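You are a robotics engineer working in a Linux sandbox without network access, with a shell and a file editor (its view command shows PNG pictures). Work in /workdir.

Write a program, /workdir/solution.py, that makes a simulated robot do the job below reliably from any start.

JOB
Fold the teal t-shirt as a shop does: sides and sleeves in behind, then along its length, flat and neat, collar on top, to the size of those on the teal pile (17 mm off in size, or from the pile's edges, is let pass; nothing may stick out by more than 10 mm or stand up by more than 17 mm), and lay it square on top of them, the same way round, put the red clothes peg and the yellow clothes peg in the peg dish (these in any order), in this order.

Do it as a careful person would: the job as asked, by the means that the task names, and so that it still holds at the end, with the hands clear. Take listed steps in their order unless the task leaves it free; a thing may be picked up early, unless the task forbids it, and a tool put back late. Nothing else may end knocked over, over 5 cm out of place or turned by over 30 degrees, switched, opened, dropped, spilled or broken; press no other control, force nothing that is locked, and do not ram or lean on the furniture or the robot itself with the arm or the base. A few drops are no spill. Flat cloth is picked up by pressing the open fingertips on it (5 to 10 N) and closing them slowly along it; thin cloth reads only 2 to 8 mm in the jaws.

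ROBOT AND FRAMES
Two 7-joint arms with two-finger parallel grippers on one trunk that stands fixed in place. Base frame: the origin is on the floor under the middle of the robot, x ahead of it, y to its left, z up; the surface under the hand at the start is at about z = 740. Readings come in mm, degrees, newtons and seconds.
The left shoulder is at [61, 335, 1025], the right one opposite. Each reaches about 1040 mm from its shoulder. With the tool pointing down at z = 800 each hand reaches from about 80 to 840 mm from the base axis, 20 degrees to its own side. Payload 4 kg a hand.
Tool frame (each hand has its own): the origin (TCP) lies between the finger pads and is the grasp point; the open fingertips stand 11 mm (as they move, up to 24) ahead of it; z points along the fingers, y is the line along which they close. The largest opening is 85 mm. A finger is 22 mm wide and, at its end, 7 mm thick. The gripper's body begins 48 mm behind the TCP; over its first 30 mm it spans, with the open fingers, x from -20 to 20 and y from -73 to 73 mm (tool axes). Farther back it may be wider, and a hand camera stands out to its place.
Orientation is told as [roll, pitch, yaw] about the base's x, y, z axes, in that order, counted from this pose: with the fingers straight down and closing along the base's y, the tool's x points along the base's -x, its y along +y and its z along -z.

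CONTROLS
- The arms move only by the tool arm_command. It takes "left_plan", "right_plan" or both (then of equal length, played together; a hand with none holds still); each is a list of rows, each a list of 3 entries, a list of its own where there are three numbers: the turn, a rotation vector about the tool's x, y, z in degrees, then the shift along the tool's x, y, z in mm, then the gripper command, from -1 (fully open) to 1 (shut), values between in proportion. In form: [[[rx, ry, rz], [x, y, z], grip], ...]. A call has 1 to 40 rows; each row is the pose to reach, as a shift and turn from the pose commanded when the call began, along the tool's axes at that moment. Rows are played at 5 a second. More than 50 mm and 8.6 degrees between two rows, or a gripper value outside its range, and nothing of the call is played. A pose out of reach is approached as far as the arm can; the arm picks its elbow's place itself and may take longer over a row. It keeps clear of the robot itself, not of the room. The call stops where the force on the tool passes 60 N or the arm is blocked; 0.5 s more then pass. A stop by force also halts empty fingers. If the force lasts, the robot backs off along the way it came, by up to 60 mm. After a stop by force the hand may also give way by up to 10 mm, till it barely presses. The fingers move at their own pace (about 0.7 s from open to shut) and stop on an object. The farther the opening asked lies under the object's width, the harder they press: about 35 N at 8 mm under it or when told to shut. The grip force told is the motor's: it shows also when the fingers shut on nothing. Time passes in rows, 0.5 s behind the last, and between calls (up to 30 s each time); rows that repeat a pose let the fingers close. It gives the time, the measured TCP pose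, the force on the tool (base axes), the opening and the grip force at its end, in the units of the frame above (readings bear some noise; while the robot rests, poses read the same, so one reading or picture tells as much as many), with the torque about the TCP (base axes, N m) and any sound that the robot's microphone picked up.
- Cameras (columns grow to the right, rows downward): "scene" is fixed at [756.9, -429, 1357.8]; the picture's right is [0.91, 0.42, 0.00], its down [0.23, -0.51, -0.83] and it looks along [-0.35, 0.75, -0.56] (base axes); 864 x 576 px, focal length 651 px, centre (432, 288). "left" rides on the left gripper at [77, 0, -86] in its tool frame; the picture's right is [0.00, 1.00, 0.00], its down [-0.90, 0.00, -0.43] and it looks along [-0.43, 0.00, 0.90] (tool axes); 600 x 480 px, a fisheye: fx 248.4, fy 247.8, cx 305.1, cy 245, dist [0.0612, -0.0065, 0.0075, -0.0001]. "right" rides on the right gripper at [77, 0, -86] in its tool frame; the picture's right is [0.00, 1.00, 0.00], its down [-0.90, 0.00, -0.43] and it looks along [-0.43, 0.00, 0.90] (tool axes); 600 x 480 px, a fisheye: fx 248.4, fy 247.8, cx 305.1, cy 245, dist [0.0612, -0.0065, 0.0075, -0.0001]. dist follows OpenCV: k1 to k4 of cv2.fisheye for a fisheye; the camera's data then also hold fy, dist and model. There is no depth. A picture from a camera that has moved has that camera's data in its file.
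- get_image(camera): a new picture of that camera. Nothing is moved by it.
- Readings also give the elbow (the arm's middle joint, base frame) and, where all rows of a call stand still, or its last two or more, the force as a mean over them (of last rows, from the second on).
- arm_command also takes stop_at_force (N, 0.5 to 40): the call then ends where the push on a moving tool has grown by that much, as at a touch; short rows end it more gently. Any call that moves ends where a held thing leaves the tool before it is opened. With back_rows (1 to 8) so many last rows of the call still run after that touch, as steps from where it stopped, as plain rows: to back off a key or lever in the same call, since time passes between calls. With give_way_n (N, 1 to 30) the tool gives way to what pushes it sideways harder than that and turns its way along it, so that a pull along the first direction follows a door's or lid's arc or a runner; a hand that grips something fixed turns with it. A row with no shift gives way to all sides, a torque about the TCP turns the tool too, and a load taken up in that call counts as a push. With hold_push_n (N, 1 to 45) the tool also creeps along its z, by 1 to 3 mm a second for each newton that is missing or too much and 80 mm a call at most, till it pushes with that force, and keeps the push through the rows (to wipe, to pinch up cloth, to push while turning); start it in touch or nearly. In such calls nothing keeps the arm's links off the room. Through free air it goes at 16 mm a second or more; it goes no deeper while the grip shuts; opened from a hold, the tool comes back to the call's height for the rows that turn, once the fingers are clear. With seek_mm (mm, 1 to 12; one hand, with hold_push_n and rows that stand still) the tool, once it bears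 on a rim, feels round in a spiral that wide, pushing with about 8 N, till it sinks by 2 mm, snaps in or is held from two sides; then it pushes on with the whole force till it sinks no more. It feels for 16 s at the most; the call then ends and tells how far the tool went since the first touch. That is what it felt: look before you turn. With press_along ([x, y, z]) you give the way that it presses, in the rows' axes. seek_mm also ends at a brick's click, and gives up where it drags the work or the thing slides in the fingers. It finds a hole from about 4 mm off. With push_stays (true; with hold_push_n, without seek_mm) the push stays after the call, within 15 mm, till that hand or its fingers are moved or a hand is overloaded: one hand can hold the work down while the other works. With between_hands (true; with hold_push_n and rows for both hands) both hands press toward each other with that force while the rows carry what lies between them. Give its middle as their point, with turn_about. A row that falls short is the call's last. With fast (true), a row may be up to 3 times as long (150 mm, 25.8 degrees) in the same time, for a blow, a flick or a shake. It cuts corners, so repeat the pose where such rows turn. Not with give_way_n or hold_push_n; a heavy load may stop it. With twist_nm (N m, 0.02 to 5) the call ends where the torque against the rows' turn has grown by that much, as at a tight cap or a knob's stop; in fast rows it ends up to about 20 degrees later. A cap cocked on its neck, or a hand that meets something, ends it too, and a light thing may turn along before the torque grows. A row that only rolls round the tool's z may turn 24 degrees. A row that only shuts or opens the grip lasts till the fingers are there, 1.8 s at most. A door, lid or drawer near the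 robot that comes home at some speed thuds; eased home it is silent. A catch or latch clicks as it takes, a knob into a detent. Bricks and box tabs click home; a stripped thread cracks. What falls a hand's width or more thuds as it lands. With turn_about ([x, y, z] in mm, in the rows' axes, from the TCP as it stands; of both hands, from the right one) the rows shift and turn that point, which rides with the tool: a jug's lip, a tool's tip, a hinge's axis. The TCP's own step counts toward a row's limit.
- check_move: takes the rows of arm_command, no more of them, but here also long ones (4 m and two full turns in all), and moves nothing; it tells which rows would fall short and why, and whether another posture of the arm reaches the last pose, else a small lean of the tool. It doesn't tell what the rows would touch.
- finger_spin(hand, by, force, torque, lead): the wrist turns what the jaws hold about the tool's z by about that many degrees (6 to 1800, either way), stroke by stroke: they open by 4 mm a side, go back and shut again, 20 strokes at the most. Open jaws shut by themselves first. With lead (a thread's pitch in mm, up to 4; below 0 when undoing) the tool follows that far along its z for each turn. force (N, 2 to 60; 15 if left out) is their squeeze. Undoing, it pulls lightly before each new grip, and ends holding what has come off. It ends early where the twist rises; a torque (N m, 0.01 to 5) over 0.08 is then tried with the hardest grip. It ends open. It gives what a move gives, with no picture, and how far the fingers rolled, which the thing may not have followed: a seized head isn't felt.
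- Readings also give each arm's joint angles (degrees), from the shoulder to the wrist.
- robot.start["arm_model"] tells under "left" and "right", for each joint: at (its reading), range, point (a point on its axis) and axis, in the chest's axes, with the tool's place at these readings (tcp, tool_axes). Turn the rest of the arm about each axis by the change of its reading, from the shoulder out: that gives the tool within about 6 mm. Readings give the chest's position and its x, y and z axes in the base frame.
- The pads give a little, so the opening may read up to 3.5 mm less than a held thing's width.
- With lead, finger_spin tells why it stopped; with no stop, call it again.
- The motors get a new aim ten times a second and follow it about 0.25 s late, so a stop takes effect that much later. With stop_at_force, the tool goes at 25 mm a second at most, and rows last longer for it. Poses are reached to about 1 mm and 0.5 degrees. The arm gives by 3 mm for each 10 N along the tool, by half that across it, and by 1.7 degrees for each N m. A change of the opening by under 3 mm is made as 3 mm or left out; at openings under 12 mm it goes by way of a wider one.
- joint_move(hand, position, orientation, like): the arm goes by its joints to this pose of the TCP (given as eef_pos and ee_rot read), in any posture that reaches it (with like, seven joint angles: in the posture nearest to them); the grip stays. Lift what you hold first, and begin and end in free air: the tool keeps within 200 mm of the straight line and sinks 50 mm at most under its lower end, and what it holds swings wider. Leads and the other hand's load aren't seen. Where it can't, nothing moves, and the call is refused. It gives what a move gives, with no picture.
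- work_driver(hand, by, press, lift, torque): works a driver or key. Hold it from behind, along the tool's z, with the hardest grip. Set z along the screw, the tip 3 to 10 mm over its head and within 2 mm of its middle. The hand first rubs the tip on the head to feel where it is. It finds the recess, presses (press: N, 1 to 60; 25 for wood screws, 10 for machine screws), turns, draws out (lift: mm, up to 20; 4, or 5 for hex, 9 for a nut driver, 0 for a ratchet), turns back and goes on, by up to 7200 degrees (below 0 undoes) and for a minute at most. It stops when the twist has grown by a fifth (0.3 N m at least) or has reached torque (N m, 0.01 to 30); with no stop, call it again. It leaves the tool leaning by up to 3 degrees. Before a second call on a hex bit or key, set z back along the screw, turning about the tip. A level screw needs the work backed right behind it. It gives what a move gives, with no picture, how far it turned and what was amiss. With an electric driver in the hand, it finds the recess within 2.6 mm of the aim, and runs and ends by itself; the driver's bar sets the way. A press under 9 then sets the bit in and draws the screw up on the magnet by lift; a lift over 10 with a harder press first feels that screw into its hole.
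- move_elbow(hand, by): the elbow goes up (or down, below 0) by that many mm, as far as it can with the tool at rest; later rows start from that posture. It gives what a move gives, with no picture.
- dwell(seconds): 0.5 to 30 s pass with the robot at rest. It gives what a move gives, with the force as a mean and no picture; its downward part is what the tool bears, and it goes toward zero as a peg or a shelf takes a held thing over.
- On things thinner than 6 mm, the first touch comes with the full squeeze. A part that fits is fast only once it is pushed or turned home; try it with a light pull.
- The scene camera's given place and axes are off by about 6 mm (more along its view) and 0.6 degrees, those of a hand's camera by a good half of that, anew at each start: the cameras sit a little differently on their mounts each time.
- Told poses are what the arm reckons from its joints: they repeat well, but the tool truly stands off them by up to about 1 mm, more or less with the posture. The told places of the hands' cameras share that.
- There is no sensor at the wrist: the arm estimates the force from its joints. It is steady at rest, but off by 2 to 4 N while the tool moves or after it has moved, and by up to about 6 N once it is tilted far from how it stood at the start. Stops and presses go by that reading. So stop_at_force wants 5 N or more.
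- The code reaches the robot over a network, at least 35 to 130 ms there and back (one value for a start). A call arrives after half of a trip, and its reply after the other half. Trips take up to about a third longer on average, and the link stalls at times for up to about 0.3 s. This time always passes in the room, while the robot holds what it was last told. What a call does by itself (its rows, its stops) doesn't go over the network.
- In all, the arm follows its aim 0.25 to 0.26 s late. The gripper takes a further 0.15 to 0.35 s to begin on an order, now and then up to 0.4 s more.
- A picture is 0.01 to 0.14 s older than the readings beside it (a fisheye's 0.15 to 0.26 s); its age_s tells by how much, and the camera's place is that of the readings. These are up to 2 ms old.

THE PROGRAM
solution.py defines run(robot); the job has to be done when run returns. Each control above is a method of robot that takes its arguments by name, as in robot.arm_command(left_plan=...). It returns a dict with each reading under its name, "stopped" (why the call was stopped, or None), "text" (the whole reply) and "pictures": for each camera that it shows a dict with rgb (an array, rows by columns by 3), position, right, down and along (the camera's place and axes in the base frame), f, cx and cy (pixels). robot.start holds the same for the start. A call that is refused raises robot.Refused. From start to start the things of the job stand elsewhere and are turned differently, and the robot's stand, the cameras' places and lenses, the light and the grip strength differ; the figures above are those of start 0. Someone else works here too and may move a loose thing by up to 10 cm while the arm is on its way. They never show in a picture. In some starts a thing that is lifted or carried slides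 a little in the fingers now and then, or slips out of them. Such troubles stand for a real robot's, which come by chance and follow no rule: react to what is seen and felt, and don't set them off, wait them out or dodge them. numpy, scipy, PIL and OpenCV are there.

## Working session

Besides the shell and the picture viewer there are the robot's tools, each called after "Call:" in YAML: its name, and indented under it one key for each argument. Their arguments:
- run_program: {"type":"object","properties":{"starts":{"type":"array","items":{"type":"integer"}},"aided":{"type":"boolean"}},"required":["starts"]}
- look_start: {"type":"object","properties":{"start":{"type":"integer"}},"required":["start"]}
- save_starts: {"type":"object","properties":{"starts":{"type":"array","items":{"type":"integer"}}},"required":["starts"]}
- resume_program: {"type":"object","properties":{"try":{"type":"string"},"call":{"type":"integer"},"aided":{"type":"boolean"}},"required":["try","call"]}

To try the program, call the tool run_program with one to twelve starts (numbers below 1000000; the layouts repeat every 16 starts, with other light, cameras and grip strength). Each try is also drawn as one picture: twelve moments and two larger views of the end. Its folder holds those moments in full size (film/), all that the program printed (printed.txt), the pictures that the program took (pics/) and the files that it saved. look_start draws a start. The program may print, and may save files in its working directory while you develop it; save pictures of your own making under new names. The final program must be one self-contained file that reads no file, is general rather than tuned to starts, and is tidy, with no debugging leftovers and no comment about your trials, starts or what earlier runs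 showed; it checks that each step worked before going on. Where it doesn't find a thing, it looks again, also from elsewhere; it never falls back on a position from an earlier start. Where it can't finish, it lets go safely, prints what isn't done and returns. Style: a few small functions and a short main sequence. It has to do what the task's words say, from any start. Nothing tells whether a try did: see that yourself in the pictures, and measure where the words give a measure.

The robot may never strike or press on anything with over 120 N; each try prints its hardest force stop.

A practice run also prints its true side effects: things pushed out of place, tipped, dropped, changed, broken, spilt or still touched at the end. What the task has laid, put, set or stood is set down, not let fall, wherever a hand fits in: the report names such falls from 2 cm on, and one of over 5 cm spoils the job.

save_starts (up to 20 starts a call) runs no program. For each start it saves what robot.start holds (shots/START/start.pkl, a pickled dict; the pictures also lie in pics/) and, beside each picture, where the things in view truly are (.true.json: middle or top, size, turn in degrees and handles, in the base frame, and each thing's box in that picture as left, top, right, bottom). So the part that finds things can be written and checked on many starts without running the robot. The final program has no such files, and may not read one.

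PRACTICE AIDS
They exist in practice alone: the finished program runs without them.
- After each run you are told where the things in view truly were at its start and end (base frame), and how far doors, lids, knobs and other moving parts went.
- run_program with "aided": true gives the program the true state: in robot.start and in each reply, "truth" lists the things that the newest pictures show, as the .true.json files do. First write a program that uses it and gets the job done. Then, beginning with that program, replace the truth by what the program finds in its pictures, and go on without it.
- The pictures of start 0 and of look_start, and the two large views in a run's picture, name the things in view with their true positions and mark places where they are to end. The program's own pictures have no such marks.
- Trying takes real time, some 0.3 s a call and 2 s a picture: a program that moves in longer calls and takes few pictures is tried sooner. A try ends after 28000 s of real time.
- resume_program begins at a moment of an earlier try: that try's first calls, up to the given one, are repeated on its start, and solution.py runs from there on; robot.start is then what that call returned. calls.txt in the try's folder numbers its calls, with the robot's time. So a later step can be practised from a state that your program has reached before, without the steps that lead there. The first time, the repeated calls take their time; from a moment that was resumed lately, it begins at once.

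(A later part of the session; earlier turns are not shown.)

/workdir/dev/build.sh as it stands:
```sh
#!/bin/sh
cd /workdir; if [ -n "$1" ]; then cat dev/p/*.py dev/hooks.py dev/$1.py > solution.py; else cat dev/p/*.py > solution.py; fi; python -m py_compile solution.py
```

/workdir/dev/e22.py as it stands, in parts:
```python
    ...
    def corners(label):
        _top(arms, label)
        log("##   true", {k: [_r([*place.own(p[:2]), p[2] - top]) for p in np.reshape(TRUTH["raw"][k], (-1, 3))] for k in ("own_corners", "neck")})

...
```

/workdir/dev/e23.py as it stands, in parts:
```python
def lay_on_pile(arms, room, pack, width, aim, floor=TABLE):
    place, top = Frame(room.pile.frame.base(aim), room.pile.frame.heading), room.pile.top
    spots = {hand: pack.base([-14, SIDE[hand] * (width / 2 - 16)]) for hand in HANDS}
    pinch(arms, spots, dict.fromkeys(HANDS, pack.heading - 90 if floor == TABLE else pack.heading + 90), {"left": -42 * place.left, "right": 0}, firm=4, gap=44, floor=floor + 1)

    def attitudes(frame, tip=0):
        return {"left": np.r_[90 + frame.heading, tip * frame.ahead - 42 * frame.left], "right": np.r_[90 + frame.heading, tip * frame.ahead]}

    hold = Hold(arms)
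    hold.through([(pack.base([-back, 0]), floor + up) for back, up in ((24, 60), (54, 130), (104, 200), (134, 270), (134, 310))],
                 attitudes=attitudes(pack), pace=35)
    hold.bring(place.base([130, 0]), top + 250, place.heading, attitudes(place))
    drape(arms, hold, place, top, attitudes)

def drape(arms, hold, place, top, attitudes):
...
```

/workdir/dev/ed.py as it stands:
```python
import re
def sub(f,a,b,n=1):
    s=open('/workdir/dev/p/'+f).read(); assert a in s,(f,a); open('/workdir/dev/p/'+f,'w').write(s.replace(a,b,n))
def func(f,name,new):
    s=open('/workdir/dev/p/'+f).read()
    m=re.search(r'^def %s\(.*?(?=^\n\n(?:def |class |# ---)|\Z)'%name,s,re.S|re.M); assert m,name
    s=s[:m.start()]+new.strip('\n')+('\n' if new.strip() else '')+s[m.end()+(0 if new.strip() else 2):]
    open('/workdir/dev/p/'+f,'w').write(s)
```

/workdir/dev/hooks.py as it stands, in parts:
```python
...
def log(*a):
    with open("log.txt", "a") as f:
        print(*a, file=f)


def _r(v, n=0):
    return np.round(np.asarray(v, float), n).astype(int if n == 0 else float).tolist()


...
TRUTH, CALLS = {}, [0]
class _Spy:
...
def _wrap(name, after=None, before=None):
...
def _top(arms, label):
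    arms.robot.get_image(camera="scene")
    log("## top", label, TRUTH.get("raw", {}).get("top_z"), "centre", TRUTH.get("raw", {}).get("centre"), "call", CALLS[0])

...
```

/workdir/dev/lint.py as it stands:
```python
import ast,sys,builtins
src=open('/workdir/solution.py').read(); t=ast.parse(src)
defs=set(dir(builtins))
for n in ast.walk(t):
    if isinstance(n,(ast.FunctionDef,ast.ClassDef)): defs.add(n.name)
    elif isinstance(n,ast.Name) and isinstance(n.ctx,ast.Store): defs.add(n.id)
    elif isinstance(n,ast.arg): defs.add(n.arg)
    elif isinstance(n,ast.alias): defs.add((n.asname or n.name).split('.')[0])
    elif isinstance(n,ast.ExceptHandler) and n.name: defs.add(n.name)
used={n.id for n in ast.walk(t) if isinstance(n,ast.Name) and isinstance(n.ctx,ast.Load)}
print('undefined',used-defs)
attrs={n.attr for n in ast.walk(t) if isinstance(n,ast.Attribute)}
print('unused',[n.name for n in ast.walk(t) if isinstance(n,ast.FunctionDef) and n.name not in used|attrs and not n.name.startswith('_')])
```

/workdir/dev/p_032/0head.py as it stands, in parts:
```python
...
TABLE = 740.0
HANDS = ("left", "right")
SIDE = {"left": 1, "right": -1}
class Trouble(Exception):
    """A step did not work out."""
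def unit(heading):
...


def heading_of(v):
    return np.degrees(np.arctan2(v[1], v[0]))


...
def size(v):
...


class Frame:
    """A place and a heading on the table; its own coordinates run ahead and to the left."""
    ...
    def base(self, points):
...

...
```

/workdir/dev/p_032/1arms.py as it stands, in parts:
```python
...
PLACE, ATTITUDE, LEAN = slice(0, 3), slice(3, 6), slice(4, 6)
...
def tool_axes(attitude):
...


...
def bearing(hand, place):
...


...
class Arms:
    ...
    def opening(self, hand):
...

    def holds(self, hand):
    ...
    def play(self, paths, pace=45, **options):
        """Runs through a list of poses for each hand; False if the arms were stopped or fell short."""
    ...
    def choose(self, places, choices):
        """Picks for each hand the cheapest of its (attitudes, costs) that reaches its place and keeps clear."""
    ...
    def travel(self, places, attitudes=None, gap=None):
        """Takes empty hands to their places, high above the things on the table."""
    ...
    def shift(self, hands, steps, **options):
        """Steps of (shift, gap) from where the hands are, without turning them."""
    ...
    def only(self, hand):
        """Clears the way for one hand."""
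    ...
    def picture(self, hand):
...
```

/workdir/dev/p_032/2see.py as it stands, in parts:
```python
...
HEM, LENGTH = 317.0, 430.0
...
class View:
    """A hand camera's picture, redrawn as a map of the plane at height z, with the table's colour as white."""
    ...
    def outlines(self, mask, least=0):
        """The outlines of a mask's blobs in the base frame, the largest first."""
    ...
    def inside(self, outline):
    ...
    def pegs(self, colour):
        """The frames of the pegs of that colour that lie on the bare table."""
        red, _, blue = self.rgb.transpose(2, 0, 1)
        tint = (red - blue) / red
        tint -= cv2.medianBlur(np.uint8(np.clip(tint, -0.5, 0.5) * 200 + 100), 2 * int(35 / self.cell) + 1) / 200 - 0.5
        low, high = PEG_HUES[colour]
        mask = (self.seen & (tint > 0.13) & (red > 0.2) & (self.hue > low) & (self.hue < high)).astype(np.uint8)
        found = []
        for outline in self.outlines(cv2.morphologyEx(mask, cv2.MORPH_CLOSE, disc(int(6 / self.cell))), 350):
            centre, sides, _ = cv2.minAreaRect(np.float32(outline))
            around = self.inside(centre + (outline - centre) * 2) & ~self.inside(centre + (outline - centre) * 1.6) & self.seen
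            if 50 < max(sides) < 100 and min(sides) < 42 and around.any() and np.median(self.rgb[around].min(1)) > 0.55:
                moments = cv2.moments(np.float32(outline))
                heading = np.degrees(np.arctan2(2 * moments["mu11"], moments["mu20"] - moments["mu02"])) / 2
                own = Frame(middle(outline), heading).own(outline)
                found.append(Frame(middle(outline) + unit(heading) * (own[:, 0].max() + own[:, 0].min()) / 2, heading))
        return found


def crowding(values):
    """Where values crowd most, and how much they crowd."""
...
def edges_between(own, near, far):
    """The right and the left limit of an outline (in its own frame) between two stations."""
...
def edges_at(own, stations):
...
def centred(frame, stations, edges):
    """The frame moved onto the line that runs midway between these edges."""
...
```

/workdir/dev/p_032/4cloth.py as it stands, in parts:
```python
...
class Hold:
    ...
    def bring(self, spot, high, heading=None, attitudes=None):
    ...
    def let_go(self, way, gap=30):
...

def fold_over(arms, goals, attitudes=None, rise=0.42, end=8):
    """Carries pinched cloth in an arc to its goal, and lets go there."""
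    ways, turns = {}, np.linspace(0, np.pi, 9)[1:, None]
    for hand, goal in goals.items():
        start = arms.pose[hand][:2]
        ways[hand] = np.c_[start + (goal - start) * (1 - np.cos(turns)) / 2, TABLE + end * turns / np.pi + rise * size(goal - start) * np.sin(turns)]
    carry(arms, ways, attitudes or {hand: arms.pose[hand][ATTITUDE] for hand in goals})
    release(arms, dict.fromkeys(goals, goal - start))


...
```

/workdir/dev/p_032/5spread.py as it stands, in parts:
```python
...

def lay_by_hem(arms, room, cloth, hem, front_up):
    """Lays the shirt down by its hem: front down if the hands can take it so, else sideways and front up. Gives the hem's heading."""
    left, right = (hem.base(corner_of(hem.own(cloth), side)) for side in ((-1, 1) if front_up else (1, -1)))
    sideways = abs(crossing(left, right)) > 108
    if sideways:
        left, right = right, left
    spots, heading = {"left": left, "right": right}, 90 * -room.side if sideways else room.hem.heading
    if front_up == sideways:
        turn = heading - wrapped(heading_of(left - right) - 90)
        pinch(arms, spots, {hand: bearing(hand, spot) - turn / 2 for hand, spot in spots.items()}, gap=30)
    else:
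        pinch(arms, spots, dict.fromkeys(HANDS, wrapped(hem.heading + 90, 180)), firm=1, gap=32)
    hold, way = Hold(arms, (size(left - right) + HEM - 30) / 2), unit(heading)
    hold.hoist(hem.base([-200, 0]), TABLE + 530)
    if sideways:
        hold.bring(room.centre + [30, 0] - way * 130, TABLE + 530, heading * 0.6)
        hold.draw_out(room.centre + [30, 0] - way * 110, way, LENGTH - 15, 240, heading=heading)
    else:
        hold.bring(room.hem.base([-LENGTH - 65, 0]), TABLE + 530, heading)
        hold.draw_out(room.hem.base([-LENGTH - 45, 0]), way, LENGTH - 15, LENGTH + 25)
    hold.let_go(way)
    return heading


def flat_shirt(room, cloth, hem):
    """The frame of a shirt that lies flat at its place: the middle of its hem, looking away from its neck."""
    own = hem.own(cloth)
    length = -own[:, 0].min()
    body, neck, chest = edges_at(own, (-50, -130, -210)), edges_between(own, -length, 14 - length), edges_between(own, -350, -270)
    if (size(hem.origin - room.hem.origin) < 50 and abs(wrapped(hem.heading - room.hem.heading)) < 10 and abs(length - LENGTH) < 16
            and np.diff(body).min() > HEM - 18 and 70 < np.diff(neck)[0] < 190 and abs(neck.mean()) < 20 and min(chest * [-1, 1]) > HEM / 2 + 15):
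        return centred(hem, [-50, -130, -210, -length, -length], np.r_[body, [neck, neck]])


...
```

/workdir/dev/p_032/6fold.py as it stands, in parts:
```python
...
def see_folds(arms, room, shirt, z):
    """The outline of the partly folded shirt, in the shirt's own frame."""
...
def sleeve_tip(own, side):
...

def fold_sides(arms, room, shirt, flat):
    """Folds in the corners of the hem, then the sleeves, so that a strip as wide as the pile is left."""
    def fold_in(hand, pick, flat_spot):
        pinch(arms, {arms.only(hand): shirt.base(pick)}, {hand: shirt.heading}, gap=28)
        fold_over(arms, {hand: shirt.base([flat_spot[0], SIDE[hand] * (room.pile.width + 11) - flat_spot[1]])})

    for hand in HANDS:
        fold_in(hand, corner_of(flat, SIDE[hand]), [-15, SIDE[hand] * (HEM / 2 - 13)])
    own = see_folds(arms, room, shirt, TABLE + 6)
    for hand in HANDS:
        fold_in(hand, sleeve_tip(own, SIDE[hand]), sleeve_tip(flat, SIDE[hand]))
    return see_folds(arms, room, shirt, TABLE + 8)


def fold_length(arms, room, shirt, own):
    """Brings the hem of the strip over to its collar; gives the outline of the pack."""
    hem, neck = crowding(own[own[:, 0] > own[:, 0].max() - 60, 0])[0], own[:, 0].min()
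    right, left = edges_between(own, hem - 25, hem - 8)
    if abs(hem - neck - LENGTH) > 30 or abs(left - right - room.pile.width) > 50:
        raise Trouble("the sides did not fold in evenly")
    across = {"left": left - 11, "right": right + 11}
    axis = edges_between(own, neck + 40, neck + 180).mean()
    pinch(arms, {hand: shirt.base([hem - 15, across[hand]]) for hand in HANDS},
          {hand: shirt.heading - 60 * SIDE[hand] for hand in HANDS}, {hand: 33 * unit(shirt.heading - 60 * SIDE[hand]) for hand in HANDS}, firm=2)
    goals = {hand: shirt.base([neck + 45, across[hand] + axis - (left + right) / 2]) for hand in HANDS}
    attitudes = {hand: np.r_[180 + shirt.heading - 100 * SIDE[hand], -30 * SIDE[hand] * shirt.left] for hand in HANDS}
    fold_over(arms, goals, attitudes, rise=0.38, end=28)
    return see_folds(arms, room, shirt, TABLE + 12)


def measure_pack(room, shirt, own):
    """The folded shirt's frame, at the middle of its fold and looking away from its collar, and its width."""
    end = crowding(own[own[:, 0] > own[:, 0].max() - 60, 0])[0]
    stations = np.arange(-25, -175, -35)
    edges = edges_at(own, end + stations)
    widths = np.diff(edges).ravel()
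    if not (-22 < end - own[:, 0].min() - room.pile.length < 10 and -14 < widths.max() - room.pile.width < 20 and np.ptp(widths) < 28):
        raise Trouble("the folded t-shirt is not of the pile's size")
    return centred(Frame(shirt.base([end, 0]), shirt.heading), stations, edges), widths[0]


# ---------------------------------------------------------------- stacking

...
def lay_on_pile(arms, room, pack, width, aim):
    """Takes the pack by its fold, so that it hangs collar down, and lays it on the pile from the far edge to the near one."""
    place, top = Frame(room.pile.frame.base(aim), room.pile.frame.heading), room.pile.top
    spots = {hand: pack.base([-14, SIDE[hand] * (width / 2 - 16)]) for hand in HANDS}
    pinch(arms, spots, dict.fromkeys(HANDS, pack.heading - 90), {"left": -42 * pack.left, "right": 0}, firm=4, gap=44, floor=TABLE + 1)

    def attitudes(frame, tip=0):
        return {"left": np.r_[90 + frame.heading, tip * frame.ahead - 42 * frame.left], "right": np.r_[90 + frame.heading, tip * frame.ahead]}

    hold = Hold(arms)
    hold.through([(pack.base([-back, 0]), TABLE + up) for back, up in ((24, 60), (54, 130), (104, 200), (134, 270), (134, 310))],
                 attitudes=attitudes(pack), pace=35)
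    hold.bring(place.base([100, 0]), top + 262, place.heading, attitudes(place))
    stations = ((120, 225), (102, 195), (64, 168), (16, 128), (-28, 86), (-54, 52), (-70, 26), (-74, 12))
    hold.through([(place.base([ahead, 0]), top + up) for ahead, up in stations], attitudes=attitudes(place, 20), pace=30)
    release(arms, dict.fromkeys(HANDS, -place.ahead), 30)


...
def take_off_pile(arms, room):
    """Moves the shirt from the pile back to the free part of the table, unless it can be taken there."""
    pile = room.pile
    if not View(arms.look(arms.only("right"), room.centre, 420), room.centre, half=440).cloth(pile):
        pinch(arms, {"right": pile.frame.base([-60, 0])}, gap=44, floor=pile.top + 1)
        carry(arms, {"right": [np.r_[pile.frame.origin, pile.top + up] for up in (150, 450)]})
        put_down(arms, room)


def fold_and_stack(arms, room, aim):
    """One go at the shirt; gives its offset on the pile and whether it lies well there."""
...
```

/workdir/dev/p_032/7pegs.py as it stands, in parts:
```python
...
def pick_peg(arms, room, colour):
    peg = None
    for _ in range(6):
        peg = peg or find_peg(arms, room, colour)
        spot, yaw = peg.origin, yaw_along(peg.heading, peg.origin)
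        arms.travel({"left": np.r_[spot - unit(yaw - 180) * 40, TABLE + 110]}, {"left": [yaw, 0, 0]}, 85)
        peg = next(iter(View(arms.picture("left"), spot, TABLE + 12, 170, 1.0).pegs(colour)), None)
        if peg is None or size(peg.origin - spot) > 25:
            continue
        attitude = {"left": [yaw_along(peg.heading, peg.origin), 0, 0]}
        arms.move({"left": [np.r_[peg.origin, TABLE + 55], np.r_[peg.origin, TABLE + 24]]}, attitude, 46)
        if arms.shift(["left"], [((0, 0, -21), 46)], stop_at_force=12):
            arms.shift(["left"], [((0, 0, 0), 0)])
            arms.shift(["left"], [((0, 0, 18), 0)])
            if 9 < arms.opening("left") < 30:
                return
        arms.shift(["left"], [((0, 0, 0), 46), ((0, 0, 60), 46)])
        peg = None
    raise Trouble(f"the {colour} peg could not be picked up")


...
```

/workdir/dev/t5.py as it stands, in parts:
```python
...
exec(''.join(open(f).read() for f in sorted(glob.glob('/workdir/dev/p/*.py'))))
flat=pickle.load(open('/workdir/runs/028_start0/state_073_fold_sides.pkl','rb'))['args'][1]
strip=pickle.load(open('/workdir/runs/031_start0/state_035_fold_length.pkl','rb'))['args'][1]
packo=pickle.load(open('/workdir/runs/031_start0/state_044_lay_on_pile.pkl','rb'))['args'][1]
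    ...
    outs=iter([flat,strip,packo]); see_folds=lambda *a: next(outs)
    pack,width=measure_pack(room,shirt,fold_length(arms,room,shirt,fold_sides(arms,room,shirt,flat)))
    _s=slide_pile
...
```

View /workdir/pics/m.png

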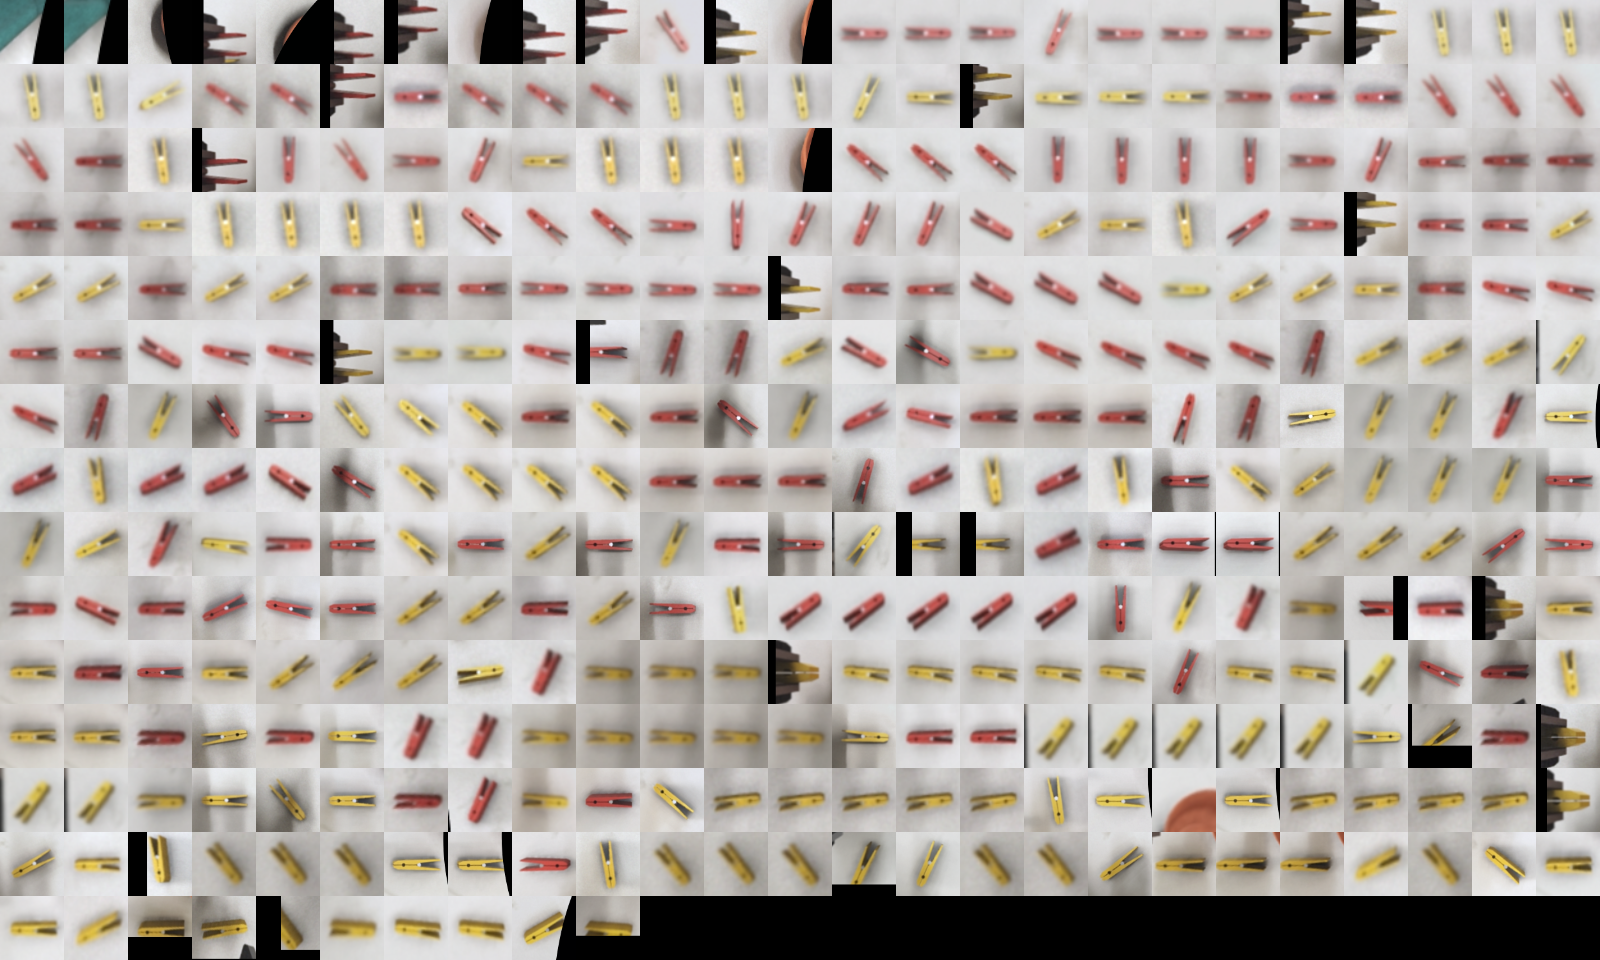

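```bash
cd /workdir; sed -i "s#'/workdir/dev/p/'+f#'/workdir/dev/p/'+f.replace('.py','')+'.py'#g" dev/ed.py; python - <<'E'
exec(open('dev/ed.py').read())
sub('2see','''            around = self.inside(centre + (outline - centre) * 2) & ~self.inside(centre + (outline - centre) * 1.6) & self.seen
            if 50 < max(sides) < 100 and min(sides) < 42 and around.any() and np.median(self.rgb[around].min(1)) > 0.55:
''','''            around = self.inside(centre + (outline - centre) * 2) & ~self.inside(centre + (outline - centre) * 1.6)
            if 50 < max(sides) < 100 and 11 < min(sides) < 42 and bare[around].sum() > 0.72 * around.sum():
''')
sub('2see','''        found = []
        for outline in self.outlines(cv2.morphologyEx(mask, cv2.MORPH_CLOSE''','''        bare, found = self.seen & (self.rgb.min(2) > np.maximum(0.72 * self.rgb.max(2), 0.33)), []
        for outline in self.outlines(cv2.morphologyEx(mask, cv2.MORPH_CLOSE''')
sub('7pegs','''        peg = next(iter(View(arms.picture("left"), spot, TABLE + 12, 170, 1.0).pegs(colour)), None)
''','''        peg = min(View(arms.picture("left"), spot, TABLE + 12, 170, 1.0).pegs(colour), key=lambda seen: size(seen.origin - spot), default=None)
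''')
func('4cloth','pinch','''
def hover(arms, spots, facing=None, leans=None, firm=0.15):
    """For each hand, a pose at its spot on the table with both fingertips level; they close across the heading that the hand faces."""
    choices = {}
    for hand, spot in spots.items():
        turn, lean = (values.ravel() for values in np.meshgrid(np.arange(-130, 131, 5.0), np.arange(-15, 61, 3.0)))
        heading = bearing(hand, spot) + turn
        lean = unit(heading) * lean[:, None]
        cost = size(lean - (leans or {}).get(hand, 0)) ** 2 + 0.02 * turn ** 2
        choices[hand] = (np.c_[180 + heading, lean], cost + (firm * (heading - facing[hand]) ** 2 if facing else 0))
    attitudes = arms.choose({hand: np.r_[spot, TABLE + 12] for hand, spot in spots.items()}, choices)
    return {hand: np.r_[spots[hand], TABLE, attitude, 0, -11 * np.clip(attitude[1:] @ unit(attitude[0] - 180) / 15, -1, 1)]
            for hand, attitude in attitudes.items()}


def varied(pose, shift=(0, 0), up=0, gap=0):
    return pose + np.r_[shift, up, 0, 0, 0, gap, 0]


def pinch(arms, spots, facing=None, leans=None, firm=0.15, gap=32, floor=-1.5):
    """Presses the fingertips on the cloth, down to `floor` above the table, and shuts them."""
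    poses = hover(arms, spots, facing, leans, firm)
    arms.travel({hand: np.r_[spot, TABLE + floor + 110] for hand, spot in spots.items()}, {hand: poses[hand][ATTITUDE] for hand in spots}, gap)
    for depth in (floor, floor - 2.5):
        steps = ((30, gap), (10, gap), (2, gap), (0, gap), (0, gap / 2), (0, 0))
        arms.play({hand: [varied(pose, up=depth + above, gap=opening) for above, opening in steps] for hand, pose in poses.items()})
        poses = {hand: pose for hand, pose in poses.items() if not arms.holds(hand) or arms.opening(hand) > 18}
        if not poses:
            return
        arms.shift(poses, [((0, 0, 4), gap)])
    raise Trouble("the fingers missed the cloth")
''')
func('4cloth','release','''
def release(arms, edges, gap=28, reach=26):
    """Opens each hand and wipes the pinched-up pleat over, the way in which the cloth's edge lies."""
    arms.shift(edges, [((0, 0, 0), gap)])
    paths = {}
    for hand, way in edges.items():
        closing = unit(heading_of(tool_axes(arms.pose[hand][ATTITUDE])[:, 1]))
        wipe = closing * np.sign(closing @ way) * reach
        paths[hand] = [varied(arms.pose[hand], wipe * share, up) for share, up in ((0.5, 0), (1, 2), (1.15, 45), (1.15, 60))]
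    arms.play(paths)
''')
sub('4cloth','def fold_over(arms, goals, attitudes=None, rise=0.42, end=8):','def fold_over(arms, goals, attitudes=None, rise=0.42, end=8, reach=26):')
sub('4cloth','release(arms, dict.fromkeys(goals, goal - start))','release(arms, dict.fromkeys(goals, goal - start), reach=reach)')
sub('5spread','''def lay_by_hem(''','''def smooth_hem(arms, hem):
    """Strokes outward over the hem, just above the flat cloth, which unrolls its edge and its corners."""
    poses = hover(arms, {hand: hem.base([30, SIDE[hand] * 140]) for hand in HANDS})
    stroke = ((1, 50), (1, 20), (1, 6.5), (0.75, 6.5), (0.5, 6.5), (0.25, 6.5), (0, 6.5), (0, 50))
    arms.play({hand: [varied(pose, back * (-95 * hem.ahead - SIDE[hand] * 30 * hem.left), up, 44) for back, up in stroke]
               for hand, pose in poses.items()})


def lay_by_hem(''')
sub('5spread','''    hold.let_go(way)
    return heading''','''    hold.let_go(way)
    if not sideways:
        smooth_hem(arms, Frame(hold.centre + way * 10, heading))
    return heading''')
sub('5spread','abs(length - LENGTH) < 16','-9 < length - LENGTH < 20')
func('6fold','fold_sides','''
def fold_sides(arms, room, shirt, flat):
    """Folds in the side seams, then the sleeves, so that a strip is left that will settle to the pile's width."""
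    def fold_in(hand, pick, flat_spot, width, reach):
        pinch(arms, {arms.only(hand): shirt.base(pick)}, {hand: shirt.heading}, gap=28)
        fold_over(arms, {hand: shirt.base([flat_spot[0], SIDE[hand] * width - flat_spot[1]])}, reach=reach)

    for hand, edge in zip(HANDS[::-1], edges_between(flat, -95, -85)):
        fold_in(hand, [-90, edge - SIDE[hand] * 13], [-90, SIDE[hand] * (HEM / 2 - 13)], room.pile.width + 9, 22)
    own = see_folds(arms, room, shirt, TABLE + 6)
    for hand in HANDS:
        fold_in(hand, sleeve_tip(own, SIDE[hand]), sleeve_tip(flat, SIDE[hand]), room.pile.width + 1, 12)
    return see_folds(arms, room, shirt, TABLE + 8)


def far_edge(own, across):
    """How far ahead an outline reaches at each of these places across it."""
    return np.array([np.median(own[(np.abs(own[:, 1] - b) < 12) & (own[:, 0] > own[:, 0].max() - 45), 0]) for b in across])
''')
func('6fold','fold_length','''
def fold_length(arms, room, shirt, own):
    """Brings the hem of the strip over to its collar; gives the outline of the pack."""
    stations = np.arange(own[:, 0].min() + 40, own[:, 0].max() - 25, 25)
    edges = edges_at(own, stations)
    strip = centred(shirt, stations, edges)
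    own = strip.own(shirt.base(own))
    hem, neck = far_edge(own, [0])[0], own[:, 0].min()
    if abs(hem - neck - LENGTH) > 30 or np.abs(np.diff(edges) - room.pile.width + 10).max() > 45:
        raise Trouble("the sides did not fold in evenly")
    across = edges_between(own, hem - 25, hem - 8)[::-1] - [11, -11]
    picks = np.c_[far_edge(own, across - [12, -12]) - 15, across]
    pinch(arms, dict(zip(HANDS, strip.base(picks))),
          {hand: strip.heading - 60 * SIDE[hand] for hand in HANDS}, {hand: 33 * unit(strip.heading - 60 * SIDE[hand]) for hand in HANDS}, firm=2)
    attitudes = {hand: np.r_[180 + strip.heading - 100 * SIDE[hand], -30 * SIDE[hand] * strip.left] for hand in HANDS}
    fold_over(arms, dict(zip(HANDS, strip.base(np.c_[[neck + 52] * 2, across]))), attitudes, rise=0.38, end=28)
    return see_folds(arms, room, shirt, TABLE + 12)
''')
func('6fold','measure_pack','''
def measure_pack(room, shirt, own):
    """The folded shirt's frame, at the middle of its fold and looking away from its collar, and its width there."""
    end = crowding(own[own[:, 0] > own[:, 0].max() - 60, 0])[0]
    edges = edges_at(own, end + np.arange(-25, -175, -35))
    widths = np.diff(edges).ravel()
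    if not (-22 < end - own[:, 0].min() - room.pile.length < 12 and -22 < widths.max() - room.pile.width < 25 and np.ptp(widths) < 32):
        raise Trouble("the folded t-shirt is not of the pile's size")
    across = edges[0].mean() + np.linspace(-0.35, 0.35, 5) * widths[0]
    slope, middle_end = np.polyfit(across - across[2], far_edge(own, across), 1)
    return Frame(shirt.base([middle_end, across[2]]), shirt.heading - np.degrees(slope)), widths[0]
''')
sub('6fold','gap=44, floor=TABLE + 1)','gap=44, floor=1)')
sub('6fold','floor=pile.top + 1)','floor=pile.top - TABLE + 1)')
sub('6fold','''and lays it on the pile from the far edge to the near one."""''','''and draws it onto the pile over the far edge."""''')
sub('6fold','''    hold.bring(place.base([100, 0]), top + 262, place.heading, attitudes(place))
    stations = ((120, 225), (102, 195), (64, 168), (16, 128), (-28, 86), (-54, 52), (-70, 26), (-74, 12))
''','''    hold.bring(place.base([130, 0]), top + 250, place.heading, attitudes(place))
    stations = ((150, 215), (150, 175), (140, 145), (105, 135), (60, 125), (20, 105), (-20, 78), (-50, 50), (-70, 26), (-76, 12))
''')
E
cat >> dev/hooks.py <<'E'

def _pack_info(r, room, shirt, own):
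    pack = r[0]; o = pack.own(shirt.base(own)); st = np.arange(-25, -190, -32)
    log("##   pack own a", _r([o[:, 0].min(), o[:, 0].max()]), "edges", _r(edges_at(o, st)), "fold skew vs shirt", _r(pack.heading - shirt.heading, 1))
    if "raw" in TRUTH:
        log("##   true", {k: _r(pack.own(np.array(TRUTH["raw"][k])[..., :2])) for k in ("own_corners", "neck")})
_wrap("measure_pack", after=_pack_info)
E
cat > dev/e21.py <<'E'

_real_run = run
def stack_shirt(arms, room):
    fold_and_stack(arms, room, np.zeros(2))

_wrap("pat_flat", before=lambda arms, room: _top(arms, "before pat"))
_wrap("smooth_hem", before=lambda arms, hem: _top(arms, "before smooth"), after=lambda r, arms, hem: _top(arms, "after smooth"))

def run(robot):
    n = [0]
    def limit(*a, **k):
        n[0] += 1
        if n[0] > 11:
            raise SystemExit
    _wrap("find_hem", after=limit)
    try:
        _real_run(_Spy(robot))
    except SystemExit:
        log("## gave up")
    log("## end", _time.strftime("%H:%M"))
E
python dev/t6.py | cut -c1-200; sh dev/build.sh e21; python dev/lint.py; cat dev/t5.py | head -50
```

```text
337 [0.18, 0.21, 0.21, 0.25, 0.27, 0.27, 0.29, 0.29, 0.29, 0.3, 0.3, 0.3, 0.3, 0.31, 0.31, 0.32, 0.32, 0.32, 0.32, 0.33, 0.33, 0.33, 0.34, 0.34, 0.34, 0.34, 0.34, 0.34, 0.34, 0.34, 0.35, 0.36, 0.36, 0
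undefined set()
unused []
import sys,os,pickle,glob,numpy as np
sys.path.insert(0,'/workdir/dev'); from dry import Fake
os.chdir('/tmp')
exec(''.join(open(f).read() for f in sorted(glob.glob('/workdir/dev/p/*.py'))))
flat=pickle.load(open('/workdir/runs/028_start0/state_073_fold_sides.pkl','rb'))['args'][1]
strip=pickle.load(open('/workdir/runs/031_start0/state_035_fold_length.pkl','rb'))['args'][1]
packo=pickle.load(open('/workdir/runs/031_start0/state_044_lay_on_pile.pkl','rb'))['args'][1]
for run_ in ['028_start9','028_start1','028_start11','028_start14','028_start4','028_start8','027_start5']:
    st=pickle.load(open(glob.glob(f'/workdir/runs/{run_}/state_*_spread_shirt.pkl')[0],'rb'))
    near,left,fr,rest,dish=st['room']
    f=Fake(); arms=Arms(f); arms.room=room=Room(near,left,Pile(Frame(fr[1],fr[2]),rest[0],rest[1],802),Dish(*dish))
    arms.rest(*HANDS); print(run_)
    shirt=room.hem; cloth=shirt.base(flat); hem=find_hem(cloth); assert flat_shirt(room,cloth,hem)
    lay_by_hem(arms,room,cloth,hem,False); arms.rest(*HANDS)
    outs=iter([flat,strip,packo]); see_folds=lambda *a: next(outs)
    pack,width=measure_pack(room,shirt,fold_length(arms,room,shirt,fold_sides(arms,room,shirt,flat)))
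    _s=slide_pile
    def slide_pile(arms,room,goal):
        global find_pile
        find_pile=lambda *a: room.pile._replace(frame=goal); print('  slide',room.pile.frame.origin.round(),round(room.pile.frame.heading),'->',goal.origin.round(),round(goal.heading)); _s(arms,room,goal)
    home=room.pile.frame; bring_pile_near(arms,room,pack); lay_on_pile(arms,room,pack,width,np.zeros(2)); print('  lay end',{h:arms.pose[h][3:6].round().tolist() for h in HANDS}); pat_flat(arms,room); put_down(arms,room); put_pile_back(arms,room,home); slide_pile=_s
```

```bash
cd /workdir; sed -i 's/assert flat_shirt(room,cloth,hem)/flat_shirt(room,cloth,hem)/' dev/t5.py; timeout 500 python dev/t5.py 2>&1 | cut -c1-170 | tail -32
```

```text
028_start9
call 21 left reach (array([ 719., -132.,  833.]), 729)
  slide [ 576. -640.] -24 -> [ 552. -437.] -5
  lay end {'left': [85.0, 4.0, -44.0], 'right': [85.0, 20.0, 4.0]}
  slide [ 552. -437.] -5 -> [ 576. -640.] -24
028_start1
call 21 left reach (array([ 716., -150.,  833.]), 731)
  slide [ 617. -578.] 18 -> [ 571. -505.] 23
  lay end {'left': [113.0, 35.0, -31.0], 'right': [113.0, 18.0, 14.0]}
  slide [ 571. -505.] 23 -> [ 617. -578.] 18
028_start11
  slide [ 468. -631.] 29 -> [ 450. -601.] 31
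  lay end {'left': [121.0, 33.0, -44.0], 'right': [121.0, 17.0, 10.0]}
  slide [ 450. -601.] 31 -> [ 468. -631.] 29
028_start14
  slide [ 490. -631.] -5 -> [ 453. -535.] 4
  lay end {'left': [94.0, 11.0, -40.0], 'right': [94.0, 20.0, 8.0]}
  slide [ 453. -535.] 4 -> [ 490. -631.] -5
028_start4
  lay end {'left': [77.0, -2.0, -45.0], 'right': [77.0, 19.0, 2.0]}
028_start8
  lay end {'left': [84.0, -2.0, -44.0], 'right': [84.0, 14.0, -2.0]}
027_start5
  lay end {'left': [64.0, -12.0, -41.0], 'right': [64.0, 0.0, 3.0]}
```

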